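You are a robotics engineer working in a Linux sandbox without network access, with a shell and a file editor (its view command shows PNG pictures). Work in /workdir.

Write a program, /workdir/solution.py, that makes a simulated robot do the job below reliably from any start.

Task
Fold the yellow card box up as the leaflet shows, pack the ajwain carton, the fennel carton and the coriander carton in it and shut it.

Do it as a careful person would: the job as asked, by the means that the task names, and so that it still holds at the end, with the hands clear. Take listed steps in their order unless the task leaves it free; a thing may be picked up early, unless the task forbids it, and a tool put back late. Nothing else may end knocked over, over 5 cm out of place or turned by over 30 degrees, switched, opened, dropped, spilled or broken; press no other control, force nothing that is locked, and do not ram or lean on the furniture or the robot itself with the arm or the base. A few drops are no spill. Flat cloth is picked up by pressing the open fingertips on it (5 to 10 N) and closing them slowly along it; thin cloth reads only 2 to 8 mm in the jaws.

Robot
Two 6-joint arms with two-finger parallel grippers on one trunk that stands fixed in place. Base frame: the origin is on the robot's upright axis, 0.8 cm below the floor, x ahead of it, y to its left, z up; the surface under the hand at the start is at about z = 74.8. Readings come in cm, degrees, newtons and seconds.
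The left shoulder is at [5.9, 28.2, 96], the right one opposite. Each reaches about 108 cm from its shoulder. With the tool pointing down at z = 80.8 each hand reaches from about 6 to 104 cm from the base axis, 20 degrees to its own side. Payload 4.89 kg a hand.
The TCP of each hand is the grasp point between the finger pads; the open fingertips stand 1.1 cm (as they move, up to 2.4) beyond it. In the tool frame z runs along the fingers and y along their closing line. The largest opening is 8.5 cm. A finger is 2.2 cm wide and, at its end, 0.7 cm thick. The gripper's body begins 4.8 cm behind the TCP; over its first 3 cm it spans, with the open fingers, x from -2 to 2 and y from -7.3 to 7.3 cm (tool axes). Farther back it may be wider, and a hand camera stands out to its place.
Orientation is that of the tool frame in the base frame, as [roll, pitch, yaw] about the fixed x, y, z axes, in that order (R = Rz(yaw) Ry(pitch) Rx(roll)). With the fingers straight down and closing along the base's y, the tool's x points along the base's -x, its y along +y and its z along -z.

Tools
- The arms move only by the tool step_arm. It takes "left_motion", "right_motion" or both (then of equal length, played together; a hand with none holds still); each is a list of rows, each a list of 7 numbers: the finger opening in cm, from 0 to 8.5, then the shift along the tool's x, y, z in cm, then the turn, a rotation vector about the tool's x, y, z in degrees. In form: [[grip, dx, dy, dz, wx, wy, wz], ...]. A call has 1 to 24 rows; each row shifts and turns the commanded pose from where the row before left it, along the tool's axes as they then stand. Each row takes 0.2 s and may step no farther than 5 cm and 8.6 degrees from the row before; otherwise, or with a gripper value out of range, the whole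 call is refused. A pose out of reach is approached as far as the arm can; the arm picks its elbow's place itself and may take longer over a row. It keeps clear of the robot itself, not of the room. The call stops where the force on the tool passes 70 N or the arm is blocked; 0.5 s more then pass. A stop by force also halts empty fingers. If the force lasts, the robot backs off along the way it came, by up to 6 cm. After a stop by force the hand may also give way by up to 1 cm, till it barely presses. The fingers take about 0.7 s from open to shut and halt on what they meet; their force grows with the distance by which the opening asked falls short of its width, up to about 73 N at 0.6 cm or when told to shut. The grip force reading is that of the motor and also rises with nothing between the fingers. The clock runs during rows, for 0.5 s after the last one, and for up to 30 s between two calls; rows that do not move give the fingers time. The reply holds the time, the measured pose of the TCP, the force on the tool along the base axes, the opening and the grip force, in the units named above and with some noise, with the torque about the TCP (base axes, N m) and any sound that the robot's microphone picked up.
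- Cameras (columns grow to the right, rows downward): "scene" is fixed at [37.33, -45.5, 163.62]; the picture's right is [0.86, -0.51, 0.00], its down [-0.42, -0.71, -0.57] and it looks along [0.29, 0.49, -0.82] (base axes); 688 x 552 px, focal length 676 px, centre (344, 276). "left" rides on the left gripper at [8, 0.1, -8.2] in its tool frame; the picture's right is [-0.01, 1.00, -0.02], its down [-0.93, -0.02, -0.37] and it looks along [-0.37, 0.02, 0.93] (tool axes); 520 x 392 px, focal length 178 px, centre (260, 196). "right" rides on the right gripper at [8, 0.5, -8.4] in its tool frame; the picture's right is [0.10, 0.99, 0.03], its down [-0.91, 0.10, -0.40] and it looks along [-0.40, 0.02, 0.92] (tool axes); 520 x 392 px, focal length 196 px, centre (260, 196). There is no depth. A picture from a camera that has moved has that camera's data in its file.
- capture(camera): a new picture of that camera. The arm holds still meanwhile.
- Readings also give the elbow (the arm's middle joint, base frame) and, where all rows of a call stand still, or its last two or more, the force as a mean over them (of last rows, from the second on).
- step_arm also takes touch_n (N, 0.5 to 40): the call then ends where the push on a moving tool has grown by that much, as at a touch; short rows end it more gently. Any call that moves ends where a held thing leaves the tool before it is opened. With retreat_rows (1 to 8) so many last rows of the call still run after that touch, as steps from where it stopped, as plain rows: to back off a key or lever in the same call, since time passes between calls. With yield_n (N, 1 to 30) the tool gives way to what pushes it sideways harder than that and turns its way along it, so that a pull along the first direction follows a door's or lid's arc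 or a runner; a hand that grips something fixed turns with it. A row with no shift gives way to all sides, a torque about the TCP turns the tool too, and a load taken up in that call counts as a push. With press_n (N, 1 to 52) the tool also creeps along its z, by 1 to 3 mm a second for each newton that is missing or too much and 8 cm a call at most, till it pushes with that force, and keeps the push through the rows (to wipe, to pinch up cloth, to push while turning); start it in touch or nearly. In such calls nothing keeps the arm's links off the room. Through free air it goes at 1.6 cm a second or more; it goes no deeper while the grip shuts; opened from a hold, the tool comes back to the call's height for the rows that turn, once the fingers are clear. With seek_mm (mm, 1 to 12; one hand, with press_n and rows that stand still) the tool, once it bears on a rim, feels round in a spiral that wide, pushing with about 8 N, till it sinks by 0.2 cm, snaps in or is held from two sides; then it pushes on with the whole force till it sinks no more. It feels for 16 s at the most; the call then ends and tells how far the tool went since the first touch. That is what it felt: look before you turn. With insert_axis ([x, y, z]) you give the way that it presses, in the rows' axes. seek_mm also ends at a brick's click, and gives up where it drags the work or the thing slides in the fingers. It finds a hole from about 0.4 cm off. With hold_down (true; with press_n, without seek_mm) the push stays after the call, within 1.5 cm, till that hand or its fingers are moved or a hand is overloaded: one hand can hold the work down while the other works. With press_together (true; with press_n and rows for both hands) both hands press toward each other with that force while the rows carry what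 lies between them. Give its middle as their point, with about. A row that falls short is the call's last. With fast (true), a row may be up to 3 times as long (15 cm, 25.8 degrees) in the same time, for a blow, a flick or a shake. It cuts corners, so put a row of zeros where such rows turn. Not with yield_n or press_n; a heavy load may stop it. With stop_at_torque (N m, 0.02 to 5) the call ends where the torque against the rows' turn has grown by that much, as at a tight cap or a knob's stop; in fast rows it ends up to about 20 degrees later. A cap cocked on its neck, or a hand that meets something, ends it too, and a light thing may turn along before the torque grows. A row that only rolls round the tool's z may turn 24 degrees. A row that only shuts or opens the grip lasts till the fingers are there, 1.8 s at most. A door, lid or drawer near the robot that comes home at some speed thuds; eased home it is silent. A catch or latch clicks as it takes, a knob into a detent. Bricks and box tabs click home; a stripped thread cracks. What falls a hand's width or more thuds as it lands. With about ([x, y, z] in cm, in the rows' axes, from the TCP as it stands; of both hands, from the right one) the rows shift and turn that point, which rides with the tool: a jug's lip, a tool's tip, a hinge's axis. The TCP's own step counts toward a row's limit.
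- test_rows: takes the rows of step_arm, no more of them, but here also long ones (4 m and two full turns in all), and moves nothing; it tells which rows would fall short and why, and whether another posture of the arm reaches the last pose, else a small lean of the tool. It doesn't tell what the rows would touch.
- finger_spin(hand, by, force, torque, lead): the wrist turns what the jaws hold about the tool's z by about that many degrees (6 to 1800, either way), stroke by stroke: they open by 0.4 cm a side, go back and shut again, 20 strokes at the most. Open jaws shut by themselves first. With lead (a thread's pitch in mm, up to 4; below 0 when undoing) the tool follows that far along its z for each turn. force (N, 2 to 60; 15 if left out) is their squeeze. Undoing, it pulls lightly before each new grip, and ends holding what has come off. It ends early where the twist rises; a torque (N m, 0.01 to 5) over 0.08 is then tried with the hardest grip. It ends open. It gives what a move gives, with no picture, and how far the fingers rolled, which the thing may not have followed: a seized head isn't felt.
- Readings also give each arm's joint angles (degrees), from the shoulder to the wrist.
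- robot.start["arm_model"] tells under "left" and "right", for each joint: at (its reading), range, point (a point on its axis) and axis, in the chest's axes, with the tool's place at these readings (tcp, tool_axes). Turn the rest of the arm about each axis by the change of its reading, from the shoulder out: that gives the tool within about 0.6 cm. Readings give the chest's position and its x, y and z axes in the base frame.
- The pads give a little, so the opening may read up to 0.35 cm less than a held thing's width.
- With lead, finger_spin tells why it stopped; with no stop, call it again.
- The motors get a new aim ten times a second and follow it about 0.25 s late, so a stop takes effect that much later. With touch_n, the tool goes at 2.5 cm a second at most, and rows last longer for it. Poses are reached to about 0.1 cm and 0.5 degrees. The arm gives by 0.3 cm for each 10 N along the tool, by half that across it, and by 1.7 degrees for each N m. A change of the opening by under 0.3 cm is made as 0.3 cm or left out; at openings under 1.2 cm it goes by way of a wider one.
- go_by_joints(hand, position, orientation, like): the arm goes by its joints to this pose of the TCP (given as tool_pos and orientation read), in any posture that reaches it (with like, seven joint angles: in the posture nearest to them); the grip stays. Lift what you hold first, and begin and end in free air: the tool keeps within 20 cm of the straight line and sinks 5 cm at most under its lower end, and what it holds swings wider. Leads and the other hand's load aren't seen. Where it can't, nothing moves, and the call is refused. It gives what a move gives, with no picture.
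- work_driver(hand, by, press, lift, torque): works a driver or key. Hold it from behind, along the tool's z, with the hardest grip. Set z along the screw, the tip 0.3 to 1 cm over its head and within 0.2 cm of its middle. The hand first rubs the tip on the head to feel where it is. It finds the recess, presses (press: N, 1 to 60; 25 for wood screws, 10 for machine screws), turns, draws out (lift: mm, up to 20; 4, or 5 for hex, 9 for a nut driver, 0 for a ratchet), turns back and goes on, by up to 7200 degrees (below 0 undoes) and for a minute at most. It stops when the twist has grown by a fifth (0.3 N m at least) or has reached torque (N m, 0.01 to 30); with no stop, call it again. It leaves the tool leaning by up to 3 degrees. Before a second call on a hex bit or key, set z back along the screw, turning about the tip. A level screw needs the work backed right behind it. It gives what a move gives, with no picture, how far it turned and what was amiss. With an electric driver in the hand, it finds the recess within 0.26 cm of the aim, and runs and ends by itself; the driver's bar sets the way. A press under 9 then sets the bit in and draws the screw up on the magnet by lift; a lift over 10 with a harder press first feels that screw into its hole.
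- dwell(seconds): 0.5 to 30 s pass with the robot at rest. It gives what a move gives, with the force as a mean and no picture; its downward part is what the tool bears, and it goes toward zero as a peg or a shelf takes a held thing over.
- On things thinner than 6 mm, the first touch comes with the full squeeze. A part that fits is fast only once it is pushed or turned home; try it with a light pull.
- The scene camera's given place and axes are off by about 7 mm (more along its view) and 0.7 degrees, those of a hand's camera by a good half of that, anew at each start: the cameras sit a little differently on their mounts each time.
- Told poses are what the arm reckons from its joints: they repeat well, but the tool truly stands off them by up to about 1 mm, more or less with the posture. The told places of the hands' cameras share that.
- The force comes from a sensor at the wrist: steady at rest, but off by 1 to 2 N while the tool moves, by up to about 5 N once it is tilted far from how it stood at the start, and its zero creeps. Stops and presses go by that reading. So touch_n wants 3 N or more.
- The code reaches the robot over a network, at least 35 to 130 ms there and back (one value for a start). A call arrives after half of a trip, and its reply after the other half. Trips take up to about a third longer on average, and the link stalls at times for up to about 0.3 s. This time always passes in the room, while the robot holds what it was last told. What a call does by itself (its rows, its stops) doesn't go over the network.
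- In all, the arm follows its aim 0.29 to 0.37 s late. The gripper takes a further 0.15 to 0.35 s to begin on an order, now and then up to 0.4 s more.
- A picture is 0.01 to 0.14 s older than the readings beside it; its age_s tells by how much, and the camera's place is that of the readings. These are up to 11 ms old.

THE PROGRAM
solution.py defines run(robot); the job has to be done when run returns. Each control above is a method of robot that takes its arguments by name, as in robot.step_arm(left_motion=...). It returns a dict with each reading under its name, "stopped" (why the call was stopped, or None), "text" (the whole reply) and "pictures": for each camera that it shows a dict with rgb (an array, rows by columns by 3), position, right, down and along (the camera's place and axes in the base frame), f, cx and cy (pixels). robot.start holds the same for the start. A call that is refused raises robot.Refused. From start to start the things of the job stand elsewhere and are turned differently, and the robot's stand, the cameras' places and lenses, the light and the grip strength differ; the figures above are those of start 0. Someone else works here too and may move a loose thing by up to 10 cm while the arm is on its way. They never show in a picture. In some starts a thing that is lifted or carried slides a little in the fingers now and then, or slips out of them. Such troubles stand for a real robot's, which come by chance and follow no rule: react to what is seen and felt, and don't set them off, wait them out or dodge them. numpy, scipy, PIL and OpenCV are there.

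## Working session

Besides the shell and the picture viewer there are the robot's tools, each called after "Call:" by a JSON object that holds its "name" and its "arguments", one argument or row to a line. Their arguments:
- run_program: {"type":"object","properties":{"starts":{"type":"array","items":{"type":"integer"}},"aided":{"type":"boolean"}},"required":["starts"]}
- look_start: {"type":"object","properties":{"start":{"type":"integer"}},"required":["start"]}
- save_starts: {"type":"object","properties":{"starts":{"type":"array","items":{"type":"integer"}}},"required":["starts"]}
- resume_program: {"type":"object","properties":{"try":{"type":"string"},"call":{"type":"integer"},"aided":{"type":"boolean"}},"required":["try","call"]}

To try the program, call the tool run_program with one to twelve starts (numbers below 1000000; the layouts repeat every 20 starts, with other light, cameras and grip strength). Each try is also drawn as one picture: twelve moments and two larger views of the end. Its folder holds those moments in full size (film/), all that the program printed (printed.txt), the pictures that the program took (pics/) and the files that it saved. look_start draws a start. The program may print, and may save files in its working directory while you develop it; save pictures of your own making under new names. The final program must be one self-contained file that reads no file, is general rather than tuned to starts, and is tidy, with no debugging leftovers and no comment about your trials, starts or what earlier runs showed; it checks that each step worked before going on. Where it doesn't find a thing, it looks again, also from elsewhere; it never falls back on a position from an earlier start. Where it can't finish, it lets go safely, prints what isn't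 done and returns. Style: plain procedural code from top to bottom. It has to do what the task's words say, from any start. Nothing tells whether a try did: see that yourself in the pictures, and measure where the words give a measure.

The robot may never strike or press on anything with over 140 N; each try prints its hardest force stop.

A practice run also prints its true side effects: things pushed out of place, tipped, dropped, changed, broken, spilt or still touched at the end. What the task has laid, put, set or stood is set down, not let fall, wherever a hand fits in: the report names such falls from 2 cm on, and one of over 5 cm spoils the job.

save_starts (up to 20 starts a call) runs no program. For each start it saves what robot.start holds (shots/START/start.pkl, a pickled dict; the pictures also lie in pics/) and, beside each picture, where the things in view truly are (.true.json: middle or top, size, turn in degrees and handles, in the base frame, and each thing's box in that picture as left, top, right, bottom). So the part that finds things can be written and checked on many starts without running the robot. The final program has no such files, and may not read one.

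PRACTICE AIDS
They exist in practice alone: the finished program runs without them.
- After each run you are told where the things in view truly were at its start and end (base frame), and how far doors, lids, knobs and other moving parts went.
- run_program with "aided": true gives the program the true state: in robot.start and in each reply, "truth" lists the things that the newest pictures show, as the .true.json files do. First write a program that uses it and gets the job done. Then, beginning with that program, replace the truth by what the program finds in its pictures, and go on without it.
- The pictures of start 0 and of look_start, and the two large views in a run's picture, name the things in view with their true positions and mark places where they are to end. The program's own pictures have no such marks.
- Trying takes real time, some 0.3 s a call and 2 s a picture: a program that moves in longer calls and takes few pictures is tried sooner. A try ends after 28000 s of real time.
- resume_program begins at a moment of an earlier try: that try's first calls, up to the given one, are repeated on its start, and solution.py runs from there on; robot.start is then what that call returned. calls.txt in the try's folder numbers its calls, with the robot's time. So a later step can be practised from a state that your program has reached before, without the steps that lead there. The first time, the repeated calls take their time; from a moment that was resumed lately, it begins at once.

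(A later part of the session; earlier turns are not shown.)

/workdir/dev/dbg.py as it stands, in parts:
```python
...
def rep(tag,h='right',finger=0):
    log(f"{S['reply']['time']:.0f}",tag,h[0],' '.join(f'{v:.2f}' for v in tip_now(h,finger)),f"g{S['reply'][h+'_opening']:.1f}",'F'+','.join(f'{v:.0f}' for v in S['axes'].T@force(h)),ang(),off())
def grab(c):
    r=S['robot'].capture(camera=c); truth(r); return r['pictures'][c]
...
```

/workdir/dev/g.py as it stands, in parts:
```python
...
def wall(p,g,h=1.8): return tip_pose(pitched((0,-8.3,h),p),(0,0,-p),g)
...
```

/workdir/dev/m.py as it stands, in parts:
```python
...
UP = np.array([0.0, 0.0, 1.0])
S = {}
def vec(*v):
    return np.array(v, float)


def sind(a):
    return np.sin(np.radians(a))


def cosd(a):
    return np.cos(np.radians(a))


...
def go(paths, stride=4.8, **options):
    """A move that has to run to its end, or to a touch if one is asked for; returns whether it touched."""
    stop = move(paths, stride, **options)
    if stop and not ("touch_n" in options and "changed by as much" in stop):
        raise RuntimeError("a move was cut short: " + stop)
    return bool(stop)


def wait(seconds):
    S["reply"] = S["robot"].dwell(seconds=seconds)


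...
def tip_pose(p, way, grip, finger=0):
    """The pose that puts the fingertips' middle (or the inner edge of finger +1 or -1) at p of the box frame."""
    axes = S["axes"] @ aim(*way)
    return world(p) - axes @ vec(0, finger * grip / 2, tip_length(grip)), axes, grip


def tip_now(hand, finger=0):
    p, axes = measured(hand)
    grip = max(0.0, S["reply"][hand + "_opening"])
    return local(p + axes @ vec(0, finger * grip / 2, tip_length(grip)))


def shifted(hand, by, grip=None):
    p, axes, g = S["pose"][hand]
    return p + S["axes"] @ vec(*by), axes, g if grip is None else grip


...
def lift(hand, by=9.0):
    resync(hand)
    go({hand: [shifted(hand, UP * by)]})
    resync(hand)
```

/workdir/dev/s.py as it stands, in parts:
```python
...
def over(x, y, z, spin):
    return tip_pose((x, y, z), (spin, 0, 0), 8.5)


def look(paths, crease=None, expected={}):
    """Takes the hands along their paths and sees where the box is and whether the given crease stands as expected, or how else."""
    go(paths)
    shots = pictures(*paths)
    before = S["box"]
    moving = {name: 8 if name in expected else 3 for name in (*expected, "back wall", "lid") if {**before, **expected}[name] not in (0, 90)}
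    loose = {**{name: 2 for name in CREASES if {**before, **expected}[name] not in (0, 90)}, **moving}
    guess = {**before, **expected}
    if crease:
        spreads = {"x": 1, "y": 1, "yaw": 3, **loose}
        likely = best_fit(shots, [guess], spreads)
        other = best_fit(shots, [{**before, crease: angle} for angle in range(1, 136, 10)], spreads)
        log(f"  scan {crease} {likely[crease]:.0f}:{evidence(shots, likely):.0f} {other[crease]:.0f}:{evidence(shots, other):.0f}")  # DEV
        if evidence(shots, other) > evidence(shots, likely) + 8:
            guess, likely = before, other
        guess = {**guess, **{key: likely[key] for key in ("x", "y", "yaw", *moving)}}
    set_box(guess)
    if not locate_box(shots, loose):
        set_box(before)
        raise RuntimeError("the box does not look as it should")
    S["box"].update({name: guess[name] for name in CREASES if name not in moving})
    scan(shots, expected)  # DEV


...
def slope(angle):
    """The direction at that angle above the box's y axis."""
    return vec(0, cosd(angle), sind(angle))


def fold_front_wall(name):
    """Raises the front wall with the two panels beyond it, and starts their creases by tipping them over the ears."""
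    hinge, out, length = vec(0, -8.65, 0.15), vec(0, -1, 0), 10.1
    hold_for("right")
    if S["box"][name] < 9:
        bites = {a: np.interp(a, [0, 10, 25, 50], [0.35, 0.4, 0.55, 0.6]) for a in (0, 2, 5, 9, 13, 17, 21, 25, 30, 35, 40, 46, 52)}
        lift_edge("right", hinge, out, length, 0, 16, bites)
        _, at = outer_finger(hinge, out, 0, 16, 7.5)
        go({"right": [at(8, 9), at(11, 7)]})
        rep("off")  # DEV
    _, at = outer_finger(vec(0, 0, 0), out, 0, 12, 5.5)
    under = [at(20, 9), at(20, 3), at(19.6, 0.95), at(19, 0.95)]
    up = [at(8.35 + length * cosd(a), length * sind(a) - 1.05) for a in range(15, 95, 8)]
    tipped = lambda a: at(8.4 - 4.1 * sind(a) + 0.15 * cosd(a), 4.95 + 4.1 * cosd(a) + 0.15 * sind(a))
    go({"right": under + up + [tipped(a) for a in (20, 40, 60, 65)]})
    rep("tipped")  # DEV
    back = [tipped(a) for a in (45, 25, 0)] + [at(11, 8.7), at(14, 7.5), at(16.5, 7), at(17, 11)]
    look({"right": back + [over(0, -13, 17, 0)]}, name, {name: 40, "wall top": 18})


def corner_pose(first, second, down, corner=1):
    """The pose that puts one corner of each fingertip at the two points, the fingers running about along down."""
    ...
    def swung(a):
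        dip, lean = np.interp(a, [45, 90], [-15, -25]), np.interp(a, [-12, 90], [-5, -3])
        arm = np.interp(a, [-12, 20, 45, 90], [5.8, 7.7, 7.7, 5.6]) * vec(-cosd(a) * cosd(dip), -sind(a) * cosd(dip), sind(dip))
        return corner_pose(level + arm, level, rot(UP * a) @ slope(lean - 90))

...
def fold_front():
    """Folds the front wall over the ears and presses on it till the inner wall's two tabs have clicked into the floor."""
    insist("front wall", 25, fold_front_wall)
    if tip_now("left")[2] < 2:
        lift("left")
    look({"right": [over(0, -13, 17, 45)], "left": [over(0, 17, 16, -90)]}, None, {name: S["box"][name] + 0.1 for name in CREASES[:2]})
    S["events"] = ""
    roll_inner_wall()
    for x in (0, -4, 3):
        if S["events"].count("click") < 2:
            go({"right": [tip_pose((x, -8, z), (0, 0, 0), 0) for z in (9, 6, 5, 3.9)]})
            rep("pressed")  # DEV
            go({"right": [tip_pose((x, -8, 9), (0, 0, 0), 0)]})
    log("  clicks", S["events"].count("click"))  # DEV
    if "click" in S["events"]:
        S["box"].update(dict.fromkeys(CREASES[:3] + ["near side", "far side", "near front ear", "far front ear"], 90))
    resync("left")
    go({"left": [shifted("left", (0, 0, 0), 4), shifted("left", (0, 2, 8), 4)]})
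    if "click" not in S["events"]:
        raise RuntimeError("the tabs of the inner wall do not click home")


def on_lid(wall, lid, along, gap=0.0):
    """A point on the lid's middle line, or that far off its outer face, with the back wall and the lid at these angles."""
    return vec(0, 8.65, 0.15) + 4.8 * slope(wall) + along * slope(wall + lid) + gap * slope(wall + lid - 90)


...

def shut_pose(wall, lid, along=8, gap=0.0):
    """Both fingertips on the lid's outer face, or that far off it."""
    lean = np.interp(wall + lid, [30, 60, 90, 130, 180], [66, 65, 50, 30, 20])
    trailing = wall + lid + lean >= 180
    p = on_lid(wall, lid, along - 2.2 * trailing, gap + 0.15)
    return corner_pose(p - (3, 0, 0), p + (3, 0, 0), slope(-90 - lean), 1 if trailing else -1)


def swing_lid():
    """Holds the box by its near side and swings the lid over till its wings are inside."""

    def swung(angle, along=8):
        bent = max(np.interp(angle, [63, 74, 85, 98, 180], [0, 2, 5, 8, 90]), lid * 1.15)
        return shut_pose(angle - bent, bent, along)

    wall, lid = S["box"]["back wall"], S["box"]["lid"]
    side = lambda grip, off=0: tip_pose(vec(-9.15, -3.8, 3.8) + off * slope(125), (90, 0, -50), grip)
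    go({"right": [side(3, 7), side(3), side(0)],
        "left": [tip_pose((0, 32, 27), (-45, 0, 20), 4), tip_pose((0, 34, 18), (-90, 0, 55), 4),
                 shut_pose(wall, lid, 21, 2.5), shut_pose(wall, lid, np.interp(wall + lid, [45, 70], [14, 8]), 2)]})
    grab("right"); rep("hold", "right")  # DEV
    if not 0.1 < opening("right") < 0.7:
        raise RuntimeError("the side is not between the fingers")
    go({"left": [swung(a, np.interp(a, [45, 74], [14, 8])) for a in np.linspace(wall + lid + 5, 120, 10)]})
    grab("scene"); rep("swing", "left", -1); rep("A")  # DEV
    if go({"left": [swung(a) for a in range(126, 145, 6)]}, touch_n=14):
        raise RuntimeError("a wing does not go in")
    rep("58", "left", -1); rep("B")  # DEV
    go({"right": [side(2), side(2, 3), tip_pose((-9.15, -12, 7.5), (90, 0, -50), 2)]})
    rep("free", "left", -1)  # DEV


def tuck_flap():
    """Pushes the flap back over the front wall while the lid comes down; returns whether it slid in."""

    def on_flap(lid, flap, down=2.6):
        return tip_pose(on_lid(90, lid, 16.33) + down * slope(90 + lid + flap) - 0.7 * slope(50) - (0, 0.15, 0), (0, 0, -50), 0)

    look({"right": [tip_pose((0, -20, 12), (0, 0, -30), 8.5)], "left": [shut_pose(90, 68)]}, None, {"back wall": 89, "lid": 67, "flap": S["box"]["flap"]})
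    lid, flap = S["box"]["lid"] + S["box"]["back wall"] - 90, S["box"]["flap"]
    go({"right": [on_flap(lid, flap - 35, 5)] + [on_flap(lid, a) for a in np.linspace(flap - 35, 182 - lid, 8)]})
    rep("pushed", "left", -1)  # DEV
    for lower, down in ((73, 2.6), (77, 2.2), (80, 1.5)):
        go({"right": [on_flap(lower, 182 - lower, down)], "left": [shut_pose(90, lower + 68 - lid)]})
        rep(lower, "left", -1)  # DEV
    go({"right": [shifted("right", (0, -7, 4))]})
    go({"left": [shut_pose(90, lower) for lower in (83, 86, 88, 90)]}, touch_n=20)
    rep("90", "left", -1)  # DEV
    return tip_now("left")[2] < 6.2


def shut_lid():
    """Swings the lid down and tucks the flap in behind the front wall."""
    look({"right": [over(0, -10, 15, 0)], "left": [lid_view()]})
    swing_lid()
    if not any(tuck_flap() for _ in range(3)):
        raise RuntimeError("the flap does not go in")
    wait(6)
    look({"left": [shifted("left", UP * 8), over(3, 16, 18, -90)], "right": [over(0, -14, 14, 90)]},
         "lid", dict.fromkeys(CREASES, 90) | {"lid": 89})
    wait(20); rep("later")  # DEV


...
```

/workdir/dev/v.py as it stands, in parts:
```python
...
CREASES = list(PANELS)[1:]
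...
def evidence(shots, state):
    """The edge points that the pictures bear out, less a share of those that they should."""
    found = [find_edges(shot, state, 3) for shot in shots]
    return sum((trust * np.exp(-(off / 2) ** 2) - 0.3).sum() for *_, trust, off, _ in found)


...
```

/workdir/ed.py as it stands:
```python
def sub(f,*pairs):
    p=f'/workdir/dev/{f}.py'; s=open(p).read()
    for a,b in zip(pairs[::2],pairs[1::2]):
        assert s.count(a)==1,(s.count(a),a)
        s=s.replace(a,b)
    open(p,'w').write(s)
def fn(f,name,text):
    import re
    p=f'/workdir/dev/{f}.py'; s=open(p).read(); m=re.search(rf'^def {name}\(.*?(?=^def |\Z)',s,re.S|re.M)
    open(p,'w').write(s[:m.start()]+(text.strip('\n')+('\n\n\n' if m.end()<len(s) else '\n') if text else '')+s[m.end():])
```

View /workdir/v/a.png

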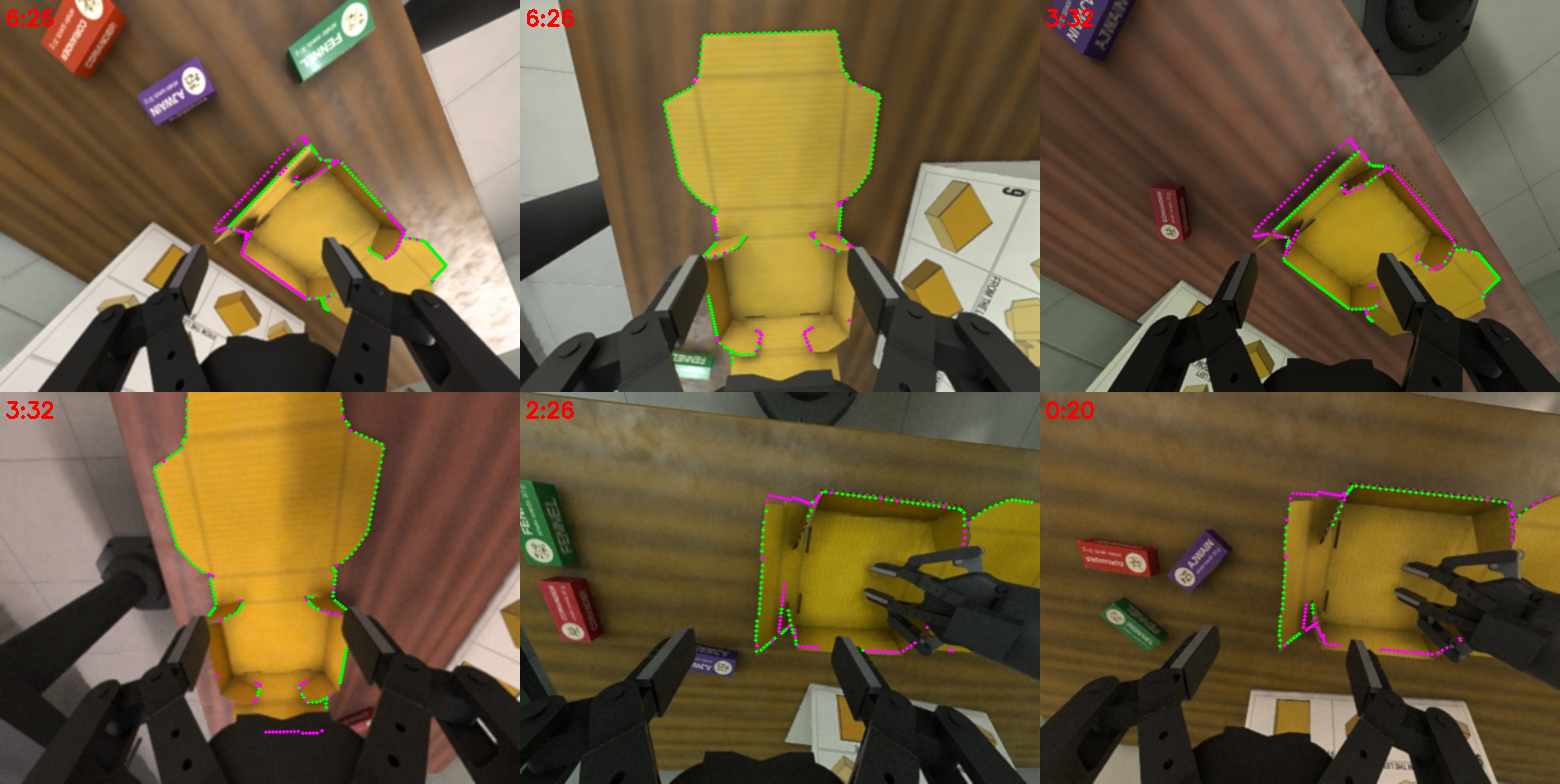

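```bash
cd /workdir && python3 - <<'E'
from ed import *
sub('s','8 if name in expected else 3','5 if name in expected else 3',
'if evidence(shots, other) > evidence(shots, likely) + 8:','if evidence(shots, other) > evidence(shots, likely) + 8 and abs(other[crease] - likely[crease]) > 12:',
'''    look({"right": back + [over(0, -13, 17, 0)]}, name, {name: 40, "wall top": 18})''','''    go({"right": back})
    lift("left")
    look({"right": [over(0, -12, 17, 0)], "left": [over(0, 15, 16, -90)]}, name, {name: 47, "wall top": 16, "near side": 74, "far side": 74})''',
'''    if tip_now("left")[2] < 2:
        lift("left")
    look({"right": [over(0, -13, 17, 45)], "left": [over(0, 17, 16, -90)]}, None, {name: S["box"][name] + 0.1 for name in CREASES[:2]})
''','',
'''        bites = {a: np.interp(a, [0, 10, 25, 50], [0.35, 0.4, 0.55, 0.6]) for a in''','''        S["bite"] = min(S.get("bite", 0.35) + 0.15, 0.8)
        bites = {a: S["bite"] + np.interp(a, [0, 10, 25, 50], [0, 0.05, 0.15, 0.2]) for a in''',
'corner_pose(p - (3, 0, 0), p + (3, 0, 0), slope(-90 - lean), 1 if trailing else -1)','corner_pose(p + (1.1, 0, 0), p + (7.7, 0, 0), slope(-90 - lean), -1)',
'''    trailing = wall + lid + lean >= 180
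    p = on_lid(wall, lid, along - 2.2 * trailing, gap + 0.15)''','''    p = on_lid(wall, lid, along, gap + 0.15)''',
'''def swing_lid():''','''def braced_pose(lid):
    """One fingertip on the lid, the other against the back wall."""
    p = on_lid(90, lid, 6, 0.15) + (1.1, 0, 0)
    return corner_pose(p, vec(1.1, 8.8, p[2] - np.sqrt(6.6 ** 2 - (8.8 - p[1]) ** 2)), -UP, -1)


def swing_lid():''',
'''[swung(a) for a in range(126, 145, 6)]''','''[swung(a, 8 - (a - 120) / 12) for a in range(126, 145, 6)]''',
'''    go({"right": [side(2), side(2, 3), tip_pose((-9.15, -12, 7.5), (90, 0, -50), 2)]})
''','''    p = on_lid(90, 54, 6, 0.15) + (1.1, 0, 0)
    around = [corner_pose(p, p + 7.2 * (vec(cosd(a), 0, 0) + sind(a) * slope(-35)), slope(-117), -1) for a in range(15, 91, 15)]
    go({"left": around + [corner_pose(p, p + 7.2 * slope(-41), -UP, -1), braced_pose(54)]})
    rep("braced", "left", 1)  # DEV
    go({"right": [side(2), side(2, 3), tip_pose((-9.15, -14, 7.5), (90, 0, -50), 2)]})
''','''    def swung(angle, along=8):''','''    def swung(angle, along):''','along=8, gap=0.0):\n    """Both','along, gap=0.0):\n    """Both')
fn('s','tuck_flap','''
def tuck_flap():
    """Pushes the flap back over the front wall while the lid comes down, and presses the lid home."""

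    def on_flap(lid, flap, down=2.6):
        return tip_pose(on_lid(90, lid, 16.33) + down * slope(90 + lid + flap) - 0.7 * slope(50) - (0, 0.15, 0), (0, 0, -50), 0)

    clear = S["box"]["flap"] - 35
    go({"right": [tip_pose((0, -17, 11), (0, 0, -50), 0), on_flap(67, clear, 5)], "left": [braced_pose(lid) for lid in (58, 62, 67)]})
    grab("right"); rep("67", "left", -1)  # DEV
    go({"right": [on_flap(67, flap) for flap in np.linspace(clear, 115, 9)]})
    rep("pushed", "left", -1)  # DEV
    for lid, down in ((72, 2.6), (76, 2.2), (80, 1.5)):
        go({"right": [on_flap(lid, 182 - lid, down)], "left": [braced_pose(lid)]})
        rep(lid, "left", -1)  # DEV
    go({"right": [shifted("right", (0, -7, 4))]})
    go({"left": [braced_pose(lid) for lid in (83, 86, 88, 90)]}, touch_n=20)
    rep("90", "left", -1)  # DEV
''')
sub('s','''    if not any(tuck_flap() for _ in range(3)):
        raise RuntimeError("the flap does not go in")
''','''    tuck_flap()
''','''[shifted("left", UP * 8), over(3, 16, 18, -90)]''','''[shifted("left", (0, 0.2, 0.5)), shifted("left", (0, 1, 2)), shifted("left", (0, 3, 8)), over(3, 16, 18, -90)]''','''    wait(20); rep("later")  # DEV
''','')
E
./mk 9 051_start3 9
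```

```text
['307 560.7 s dwell']
```

Call:
{"name": "resume_program", "arguments": {
  "try": "051_start3",
  "call": 307,
  "aided": true
}}

```text
start 3: the program ran to its end; ended at 610 s after 25 calls; force stops 0; side effects: none; picture: runs/052_start3/film.png
truly, at the start (base frame, cm): yellow card box middle [75.7, 17.5, 74.8], turned 4.0 degrees; ajwain carton middle [57.1, -14.6, 75.8], turned 77.0 degrees; yellow card box inside top [75.7, 17.6, 75.0], turned 4.0 degrees; fennel carton middle [68.4, -11.8, 75.8], turned -6.0 degrees; coriander carton middle [90.4, -15.9, 75.8], turned -146.0 degrees; yellow card box left back ear middle [63.5, 27.8, 74.8], turned to 0.0 degrees (shut 90.0, open 0.0); yellow card box left side middle [64.2, 16.8, 74.8], turned to 0.0 degrees (shut 90.0, open 0.0); yellow card box left front ear middle [64.9, 5.5, 74.8], turned to -0.0 degrees (shut 90.0, open 0.0); yellow card box left lid wing middle [63.8, 38.7, 74.8], turned to 0.0 degrees (shut 90.0, open 0.0); yellow card box inner wall middle [76.8, 1.0, 74.8], turned to 0.0 degrees (shut 90.0, open 0.0); yellow card box back wall middle [75.0, 28.5, 74.8], turned to -0.0 degrees (shut 90.0, open 0.0); yellow card box wall top middle [76.6, 3.7, 74.8], turned to -0.0 degrees (shut 90.0, open 0.0); yellow card box front wall middle [76.4, 6.4, 74.8], turned to -0.0 degrees (shut 90.0, open 0.0); yellow card box lid middle [74.4, 39.1, 74.8], turned to 0.0 degrees (shut 90.0, open 0.0)
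truly, at the end (base frame, cm): yellow card box middle [73.2, 7.0, 74.8], turned 12.0 degrees; ajwain carton middle [78.5, 9.0, 76.1], turned 100.0 degrees; yellow card box inside top [73.1, 7.2, 75.0], turned 12.0 degrees; fennel carton middle [67.5, 6.7, 76.1], turned 103.0 degrees; coriander carton middle [73.0, 8.0, 76.1], turned -78.0 degrees; yellow card box lid middle [71.1, 16.4, 86.5], turned to 52.0 degrees (shut 90.0, open 0.0); yellow card box lid flap middle [71.9, 12.9, 95.4], turned to 45.3 degrees (shut 90.0, open 0.0); yellow card box wall top middle [74.9, -1.2, 79.6], turned to 89.2 degrees (shut 90.0, open 0.0); yellow card box right lid wing middle [80.0, 16.4, 86.4], turned to 89.3 degrees (shut 90.0, open 0.0); yellow card box front wall middle [75.0, -1.5, 77.2], turned to 89.4 degrees (shut 90.0, open 0.0); yellow card box left lid wing middle [63.0, 12.7, 86.4], turned to 88.8 degrees (shut 90.0, open 0.0); yellow card box back wall middle [71.0, 16.9, 76.7], turned to 51.9 degrees (shut 90.0, open 0.0); yellow card box right back ear middle [77.7, 16.6, 77.2], turned to 87.3 degrees (shut 90.0, open 0.0); yellow card box left back ear middle [65.1, 13.9, 77.2], turned to 87.1 degrees (shut 90.0, open 0.0); yellow card box right side middle [82.1, 8.9, 77.2], turned to 90.2 degrees (shut 90.0, open 0.0); yellow card box left side middle [64.2, 5.0, 77.2], turned to 89.9 degrees (shut 90.0, open 0.0)
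truly, parts that move: yellow card box left back ear turns from 90 (shut) to 0 (open) degrees: 0 at the start, 0 to 135.9 on the way, 87.1 at the end; yellow card box left side turns from 90 (shut) to 0 (open) degrees: 0 at the start, 0 to 133.1 on the way, 89.9 at the end; yellow card box left front ear turns from 90 (shut) to 0 (open) degrees: -0 at the start, -0 to 137.1 on the way, 89.6 at the end; yellow card box left lid wing turns from 90 (shut) to 0 (open) degrees: 0 at the start, -0.3 to 150.4 on the way, 88.8 at the end; yellow card box inner wall turns from 90 (shut) to 0 (open) degrees: 0 at the start, 0 to 108.7 on the way, 89.9 at the end; yellow card box back wall turns from 90 (shut) to 0 (open) degrees: -0 at the start, -0.1 to 90.5 on the way, 51.9 at the end; yellow card box wall top turns from 90 (shut) to 0 (open) degrees: -0 at the start, -0.2 to 98.3 on the way, 89.2 at the end; yellow card box front wall turns from 90 (shut) to 0 (open) degrees: -0 at the start, -0 to 96.3 on the way, 89.4 at the end
```

```bash
cd /workdir && wc dev/*.py
```

```text
    68    229   3351 dev/base0.py
    16     79   1178 dev/data.py
    63    342   4402 dev/dbg.py
    30     69   1665 dev/e1.py
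    55    187   3498 dev/e10.py
    50    174   3290 dev/e11.py
    31    122   2066 dev/e12.py
    34    135   2479 dev/e13.py
    21     47   1248 dev/e14.py
    17     28   1021 dev/e15.py
    27     82   1673 dev/e16.py
    26     67   1614 dev/e17.py
    30     85   1926 dev/e18.py
    20     51   1304 dev/e19.py
    27     50   1345 dev/e2.py
    25     66   1589 dev/e20.py
    31    107   2221 dev/e21.py
    25     78   1836 dev/e22.py
    33     98   2186 dev/e23.py
    21     56   1497 dev/e24.py
    24     60   1696 dev/e25.py
    29     80   1896 dev/e26.py
    19     52   1093 dev/e27.py
    19     44   1175 dev/e3.py
    18     57   1065 dev/e4.py
    17     19    650 dev/e5.py
    17     60    869 dev/e6.py
    25    120   1327 dev/e7.py
    30     80   1729 dev/e8.py
    41    111   2312 dev/e9.py
    49    359   2875 dev/f.py
    42    141   2378 dev/g.py
    52    122   2457 dev/kin.py
   198    900   6841 dev/m.py
     7     69    465 dev/needs.py
   305   2208  16829 dev/p.py
    19     47    791 dev/q.py
    20     86   1464 dev/r1.py
   471   3474  23670 dev/s.py
     6     22    329 dev/t1.py
    29     88   1919 dev/t2.py
    20     76   1436 dev/t3.py
    22     75   1558 dev/t4.py
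    25     98   1239 dev/t5.py
    19     86   1336 dev/t6.py
    28    113   2231 dev/t7.py
   348   2426  18105 dev/v.py
    29    114   1819 dev/vt.py
  2578  13339 142943 total
```

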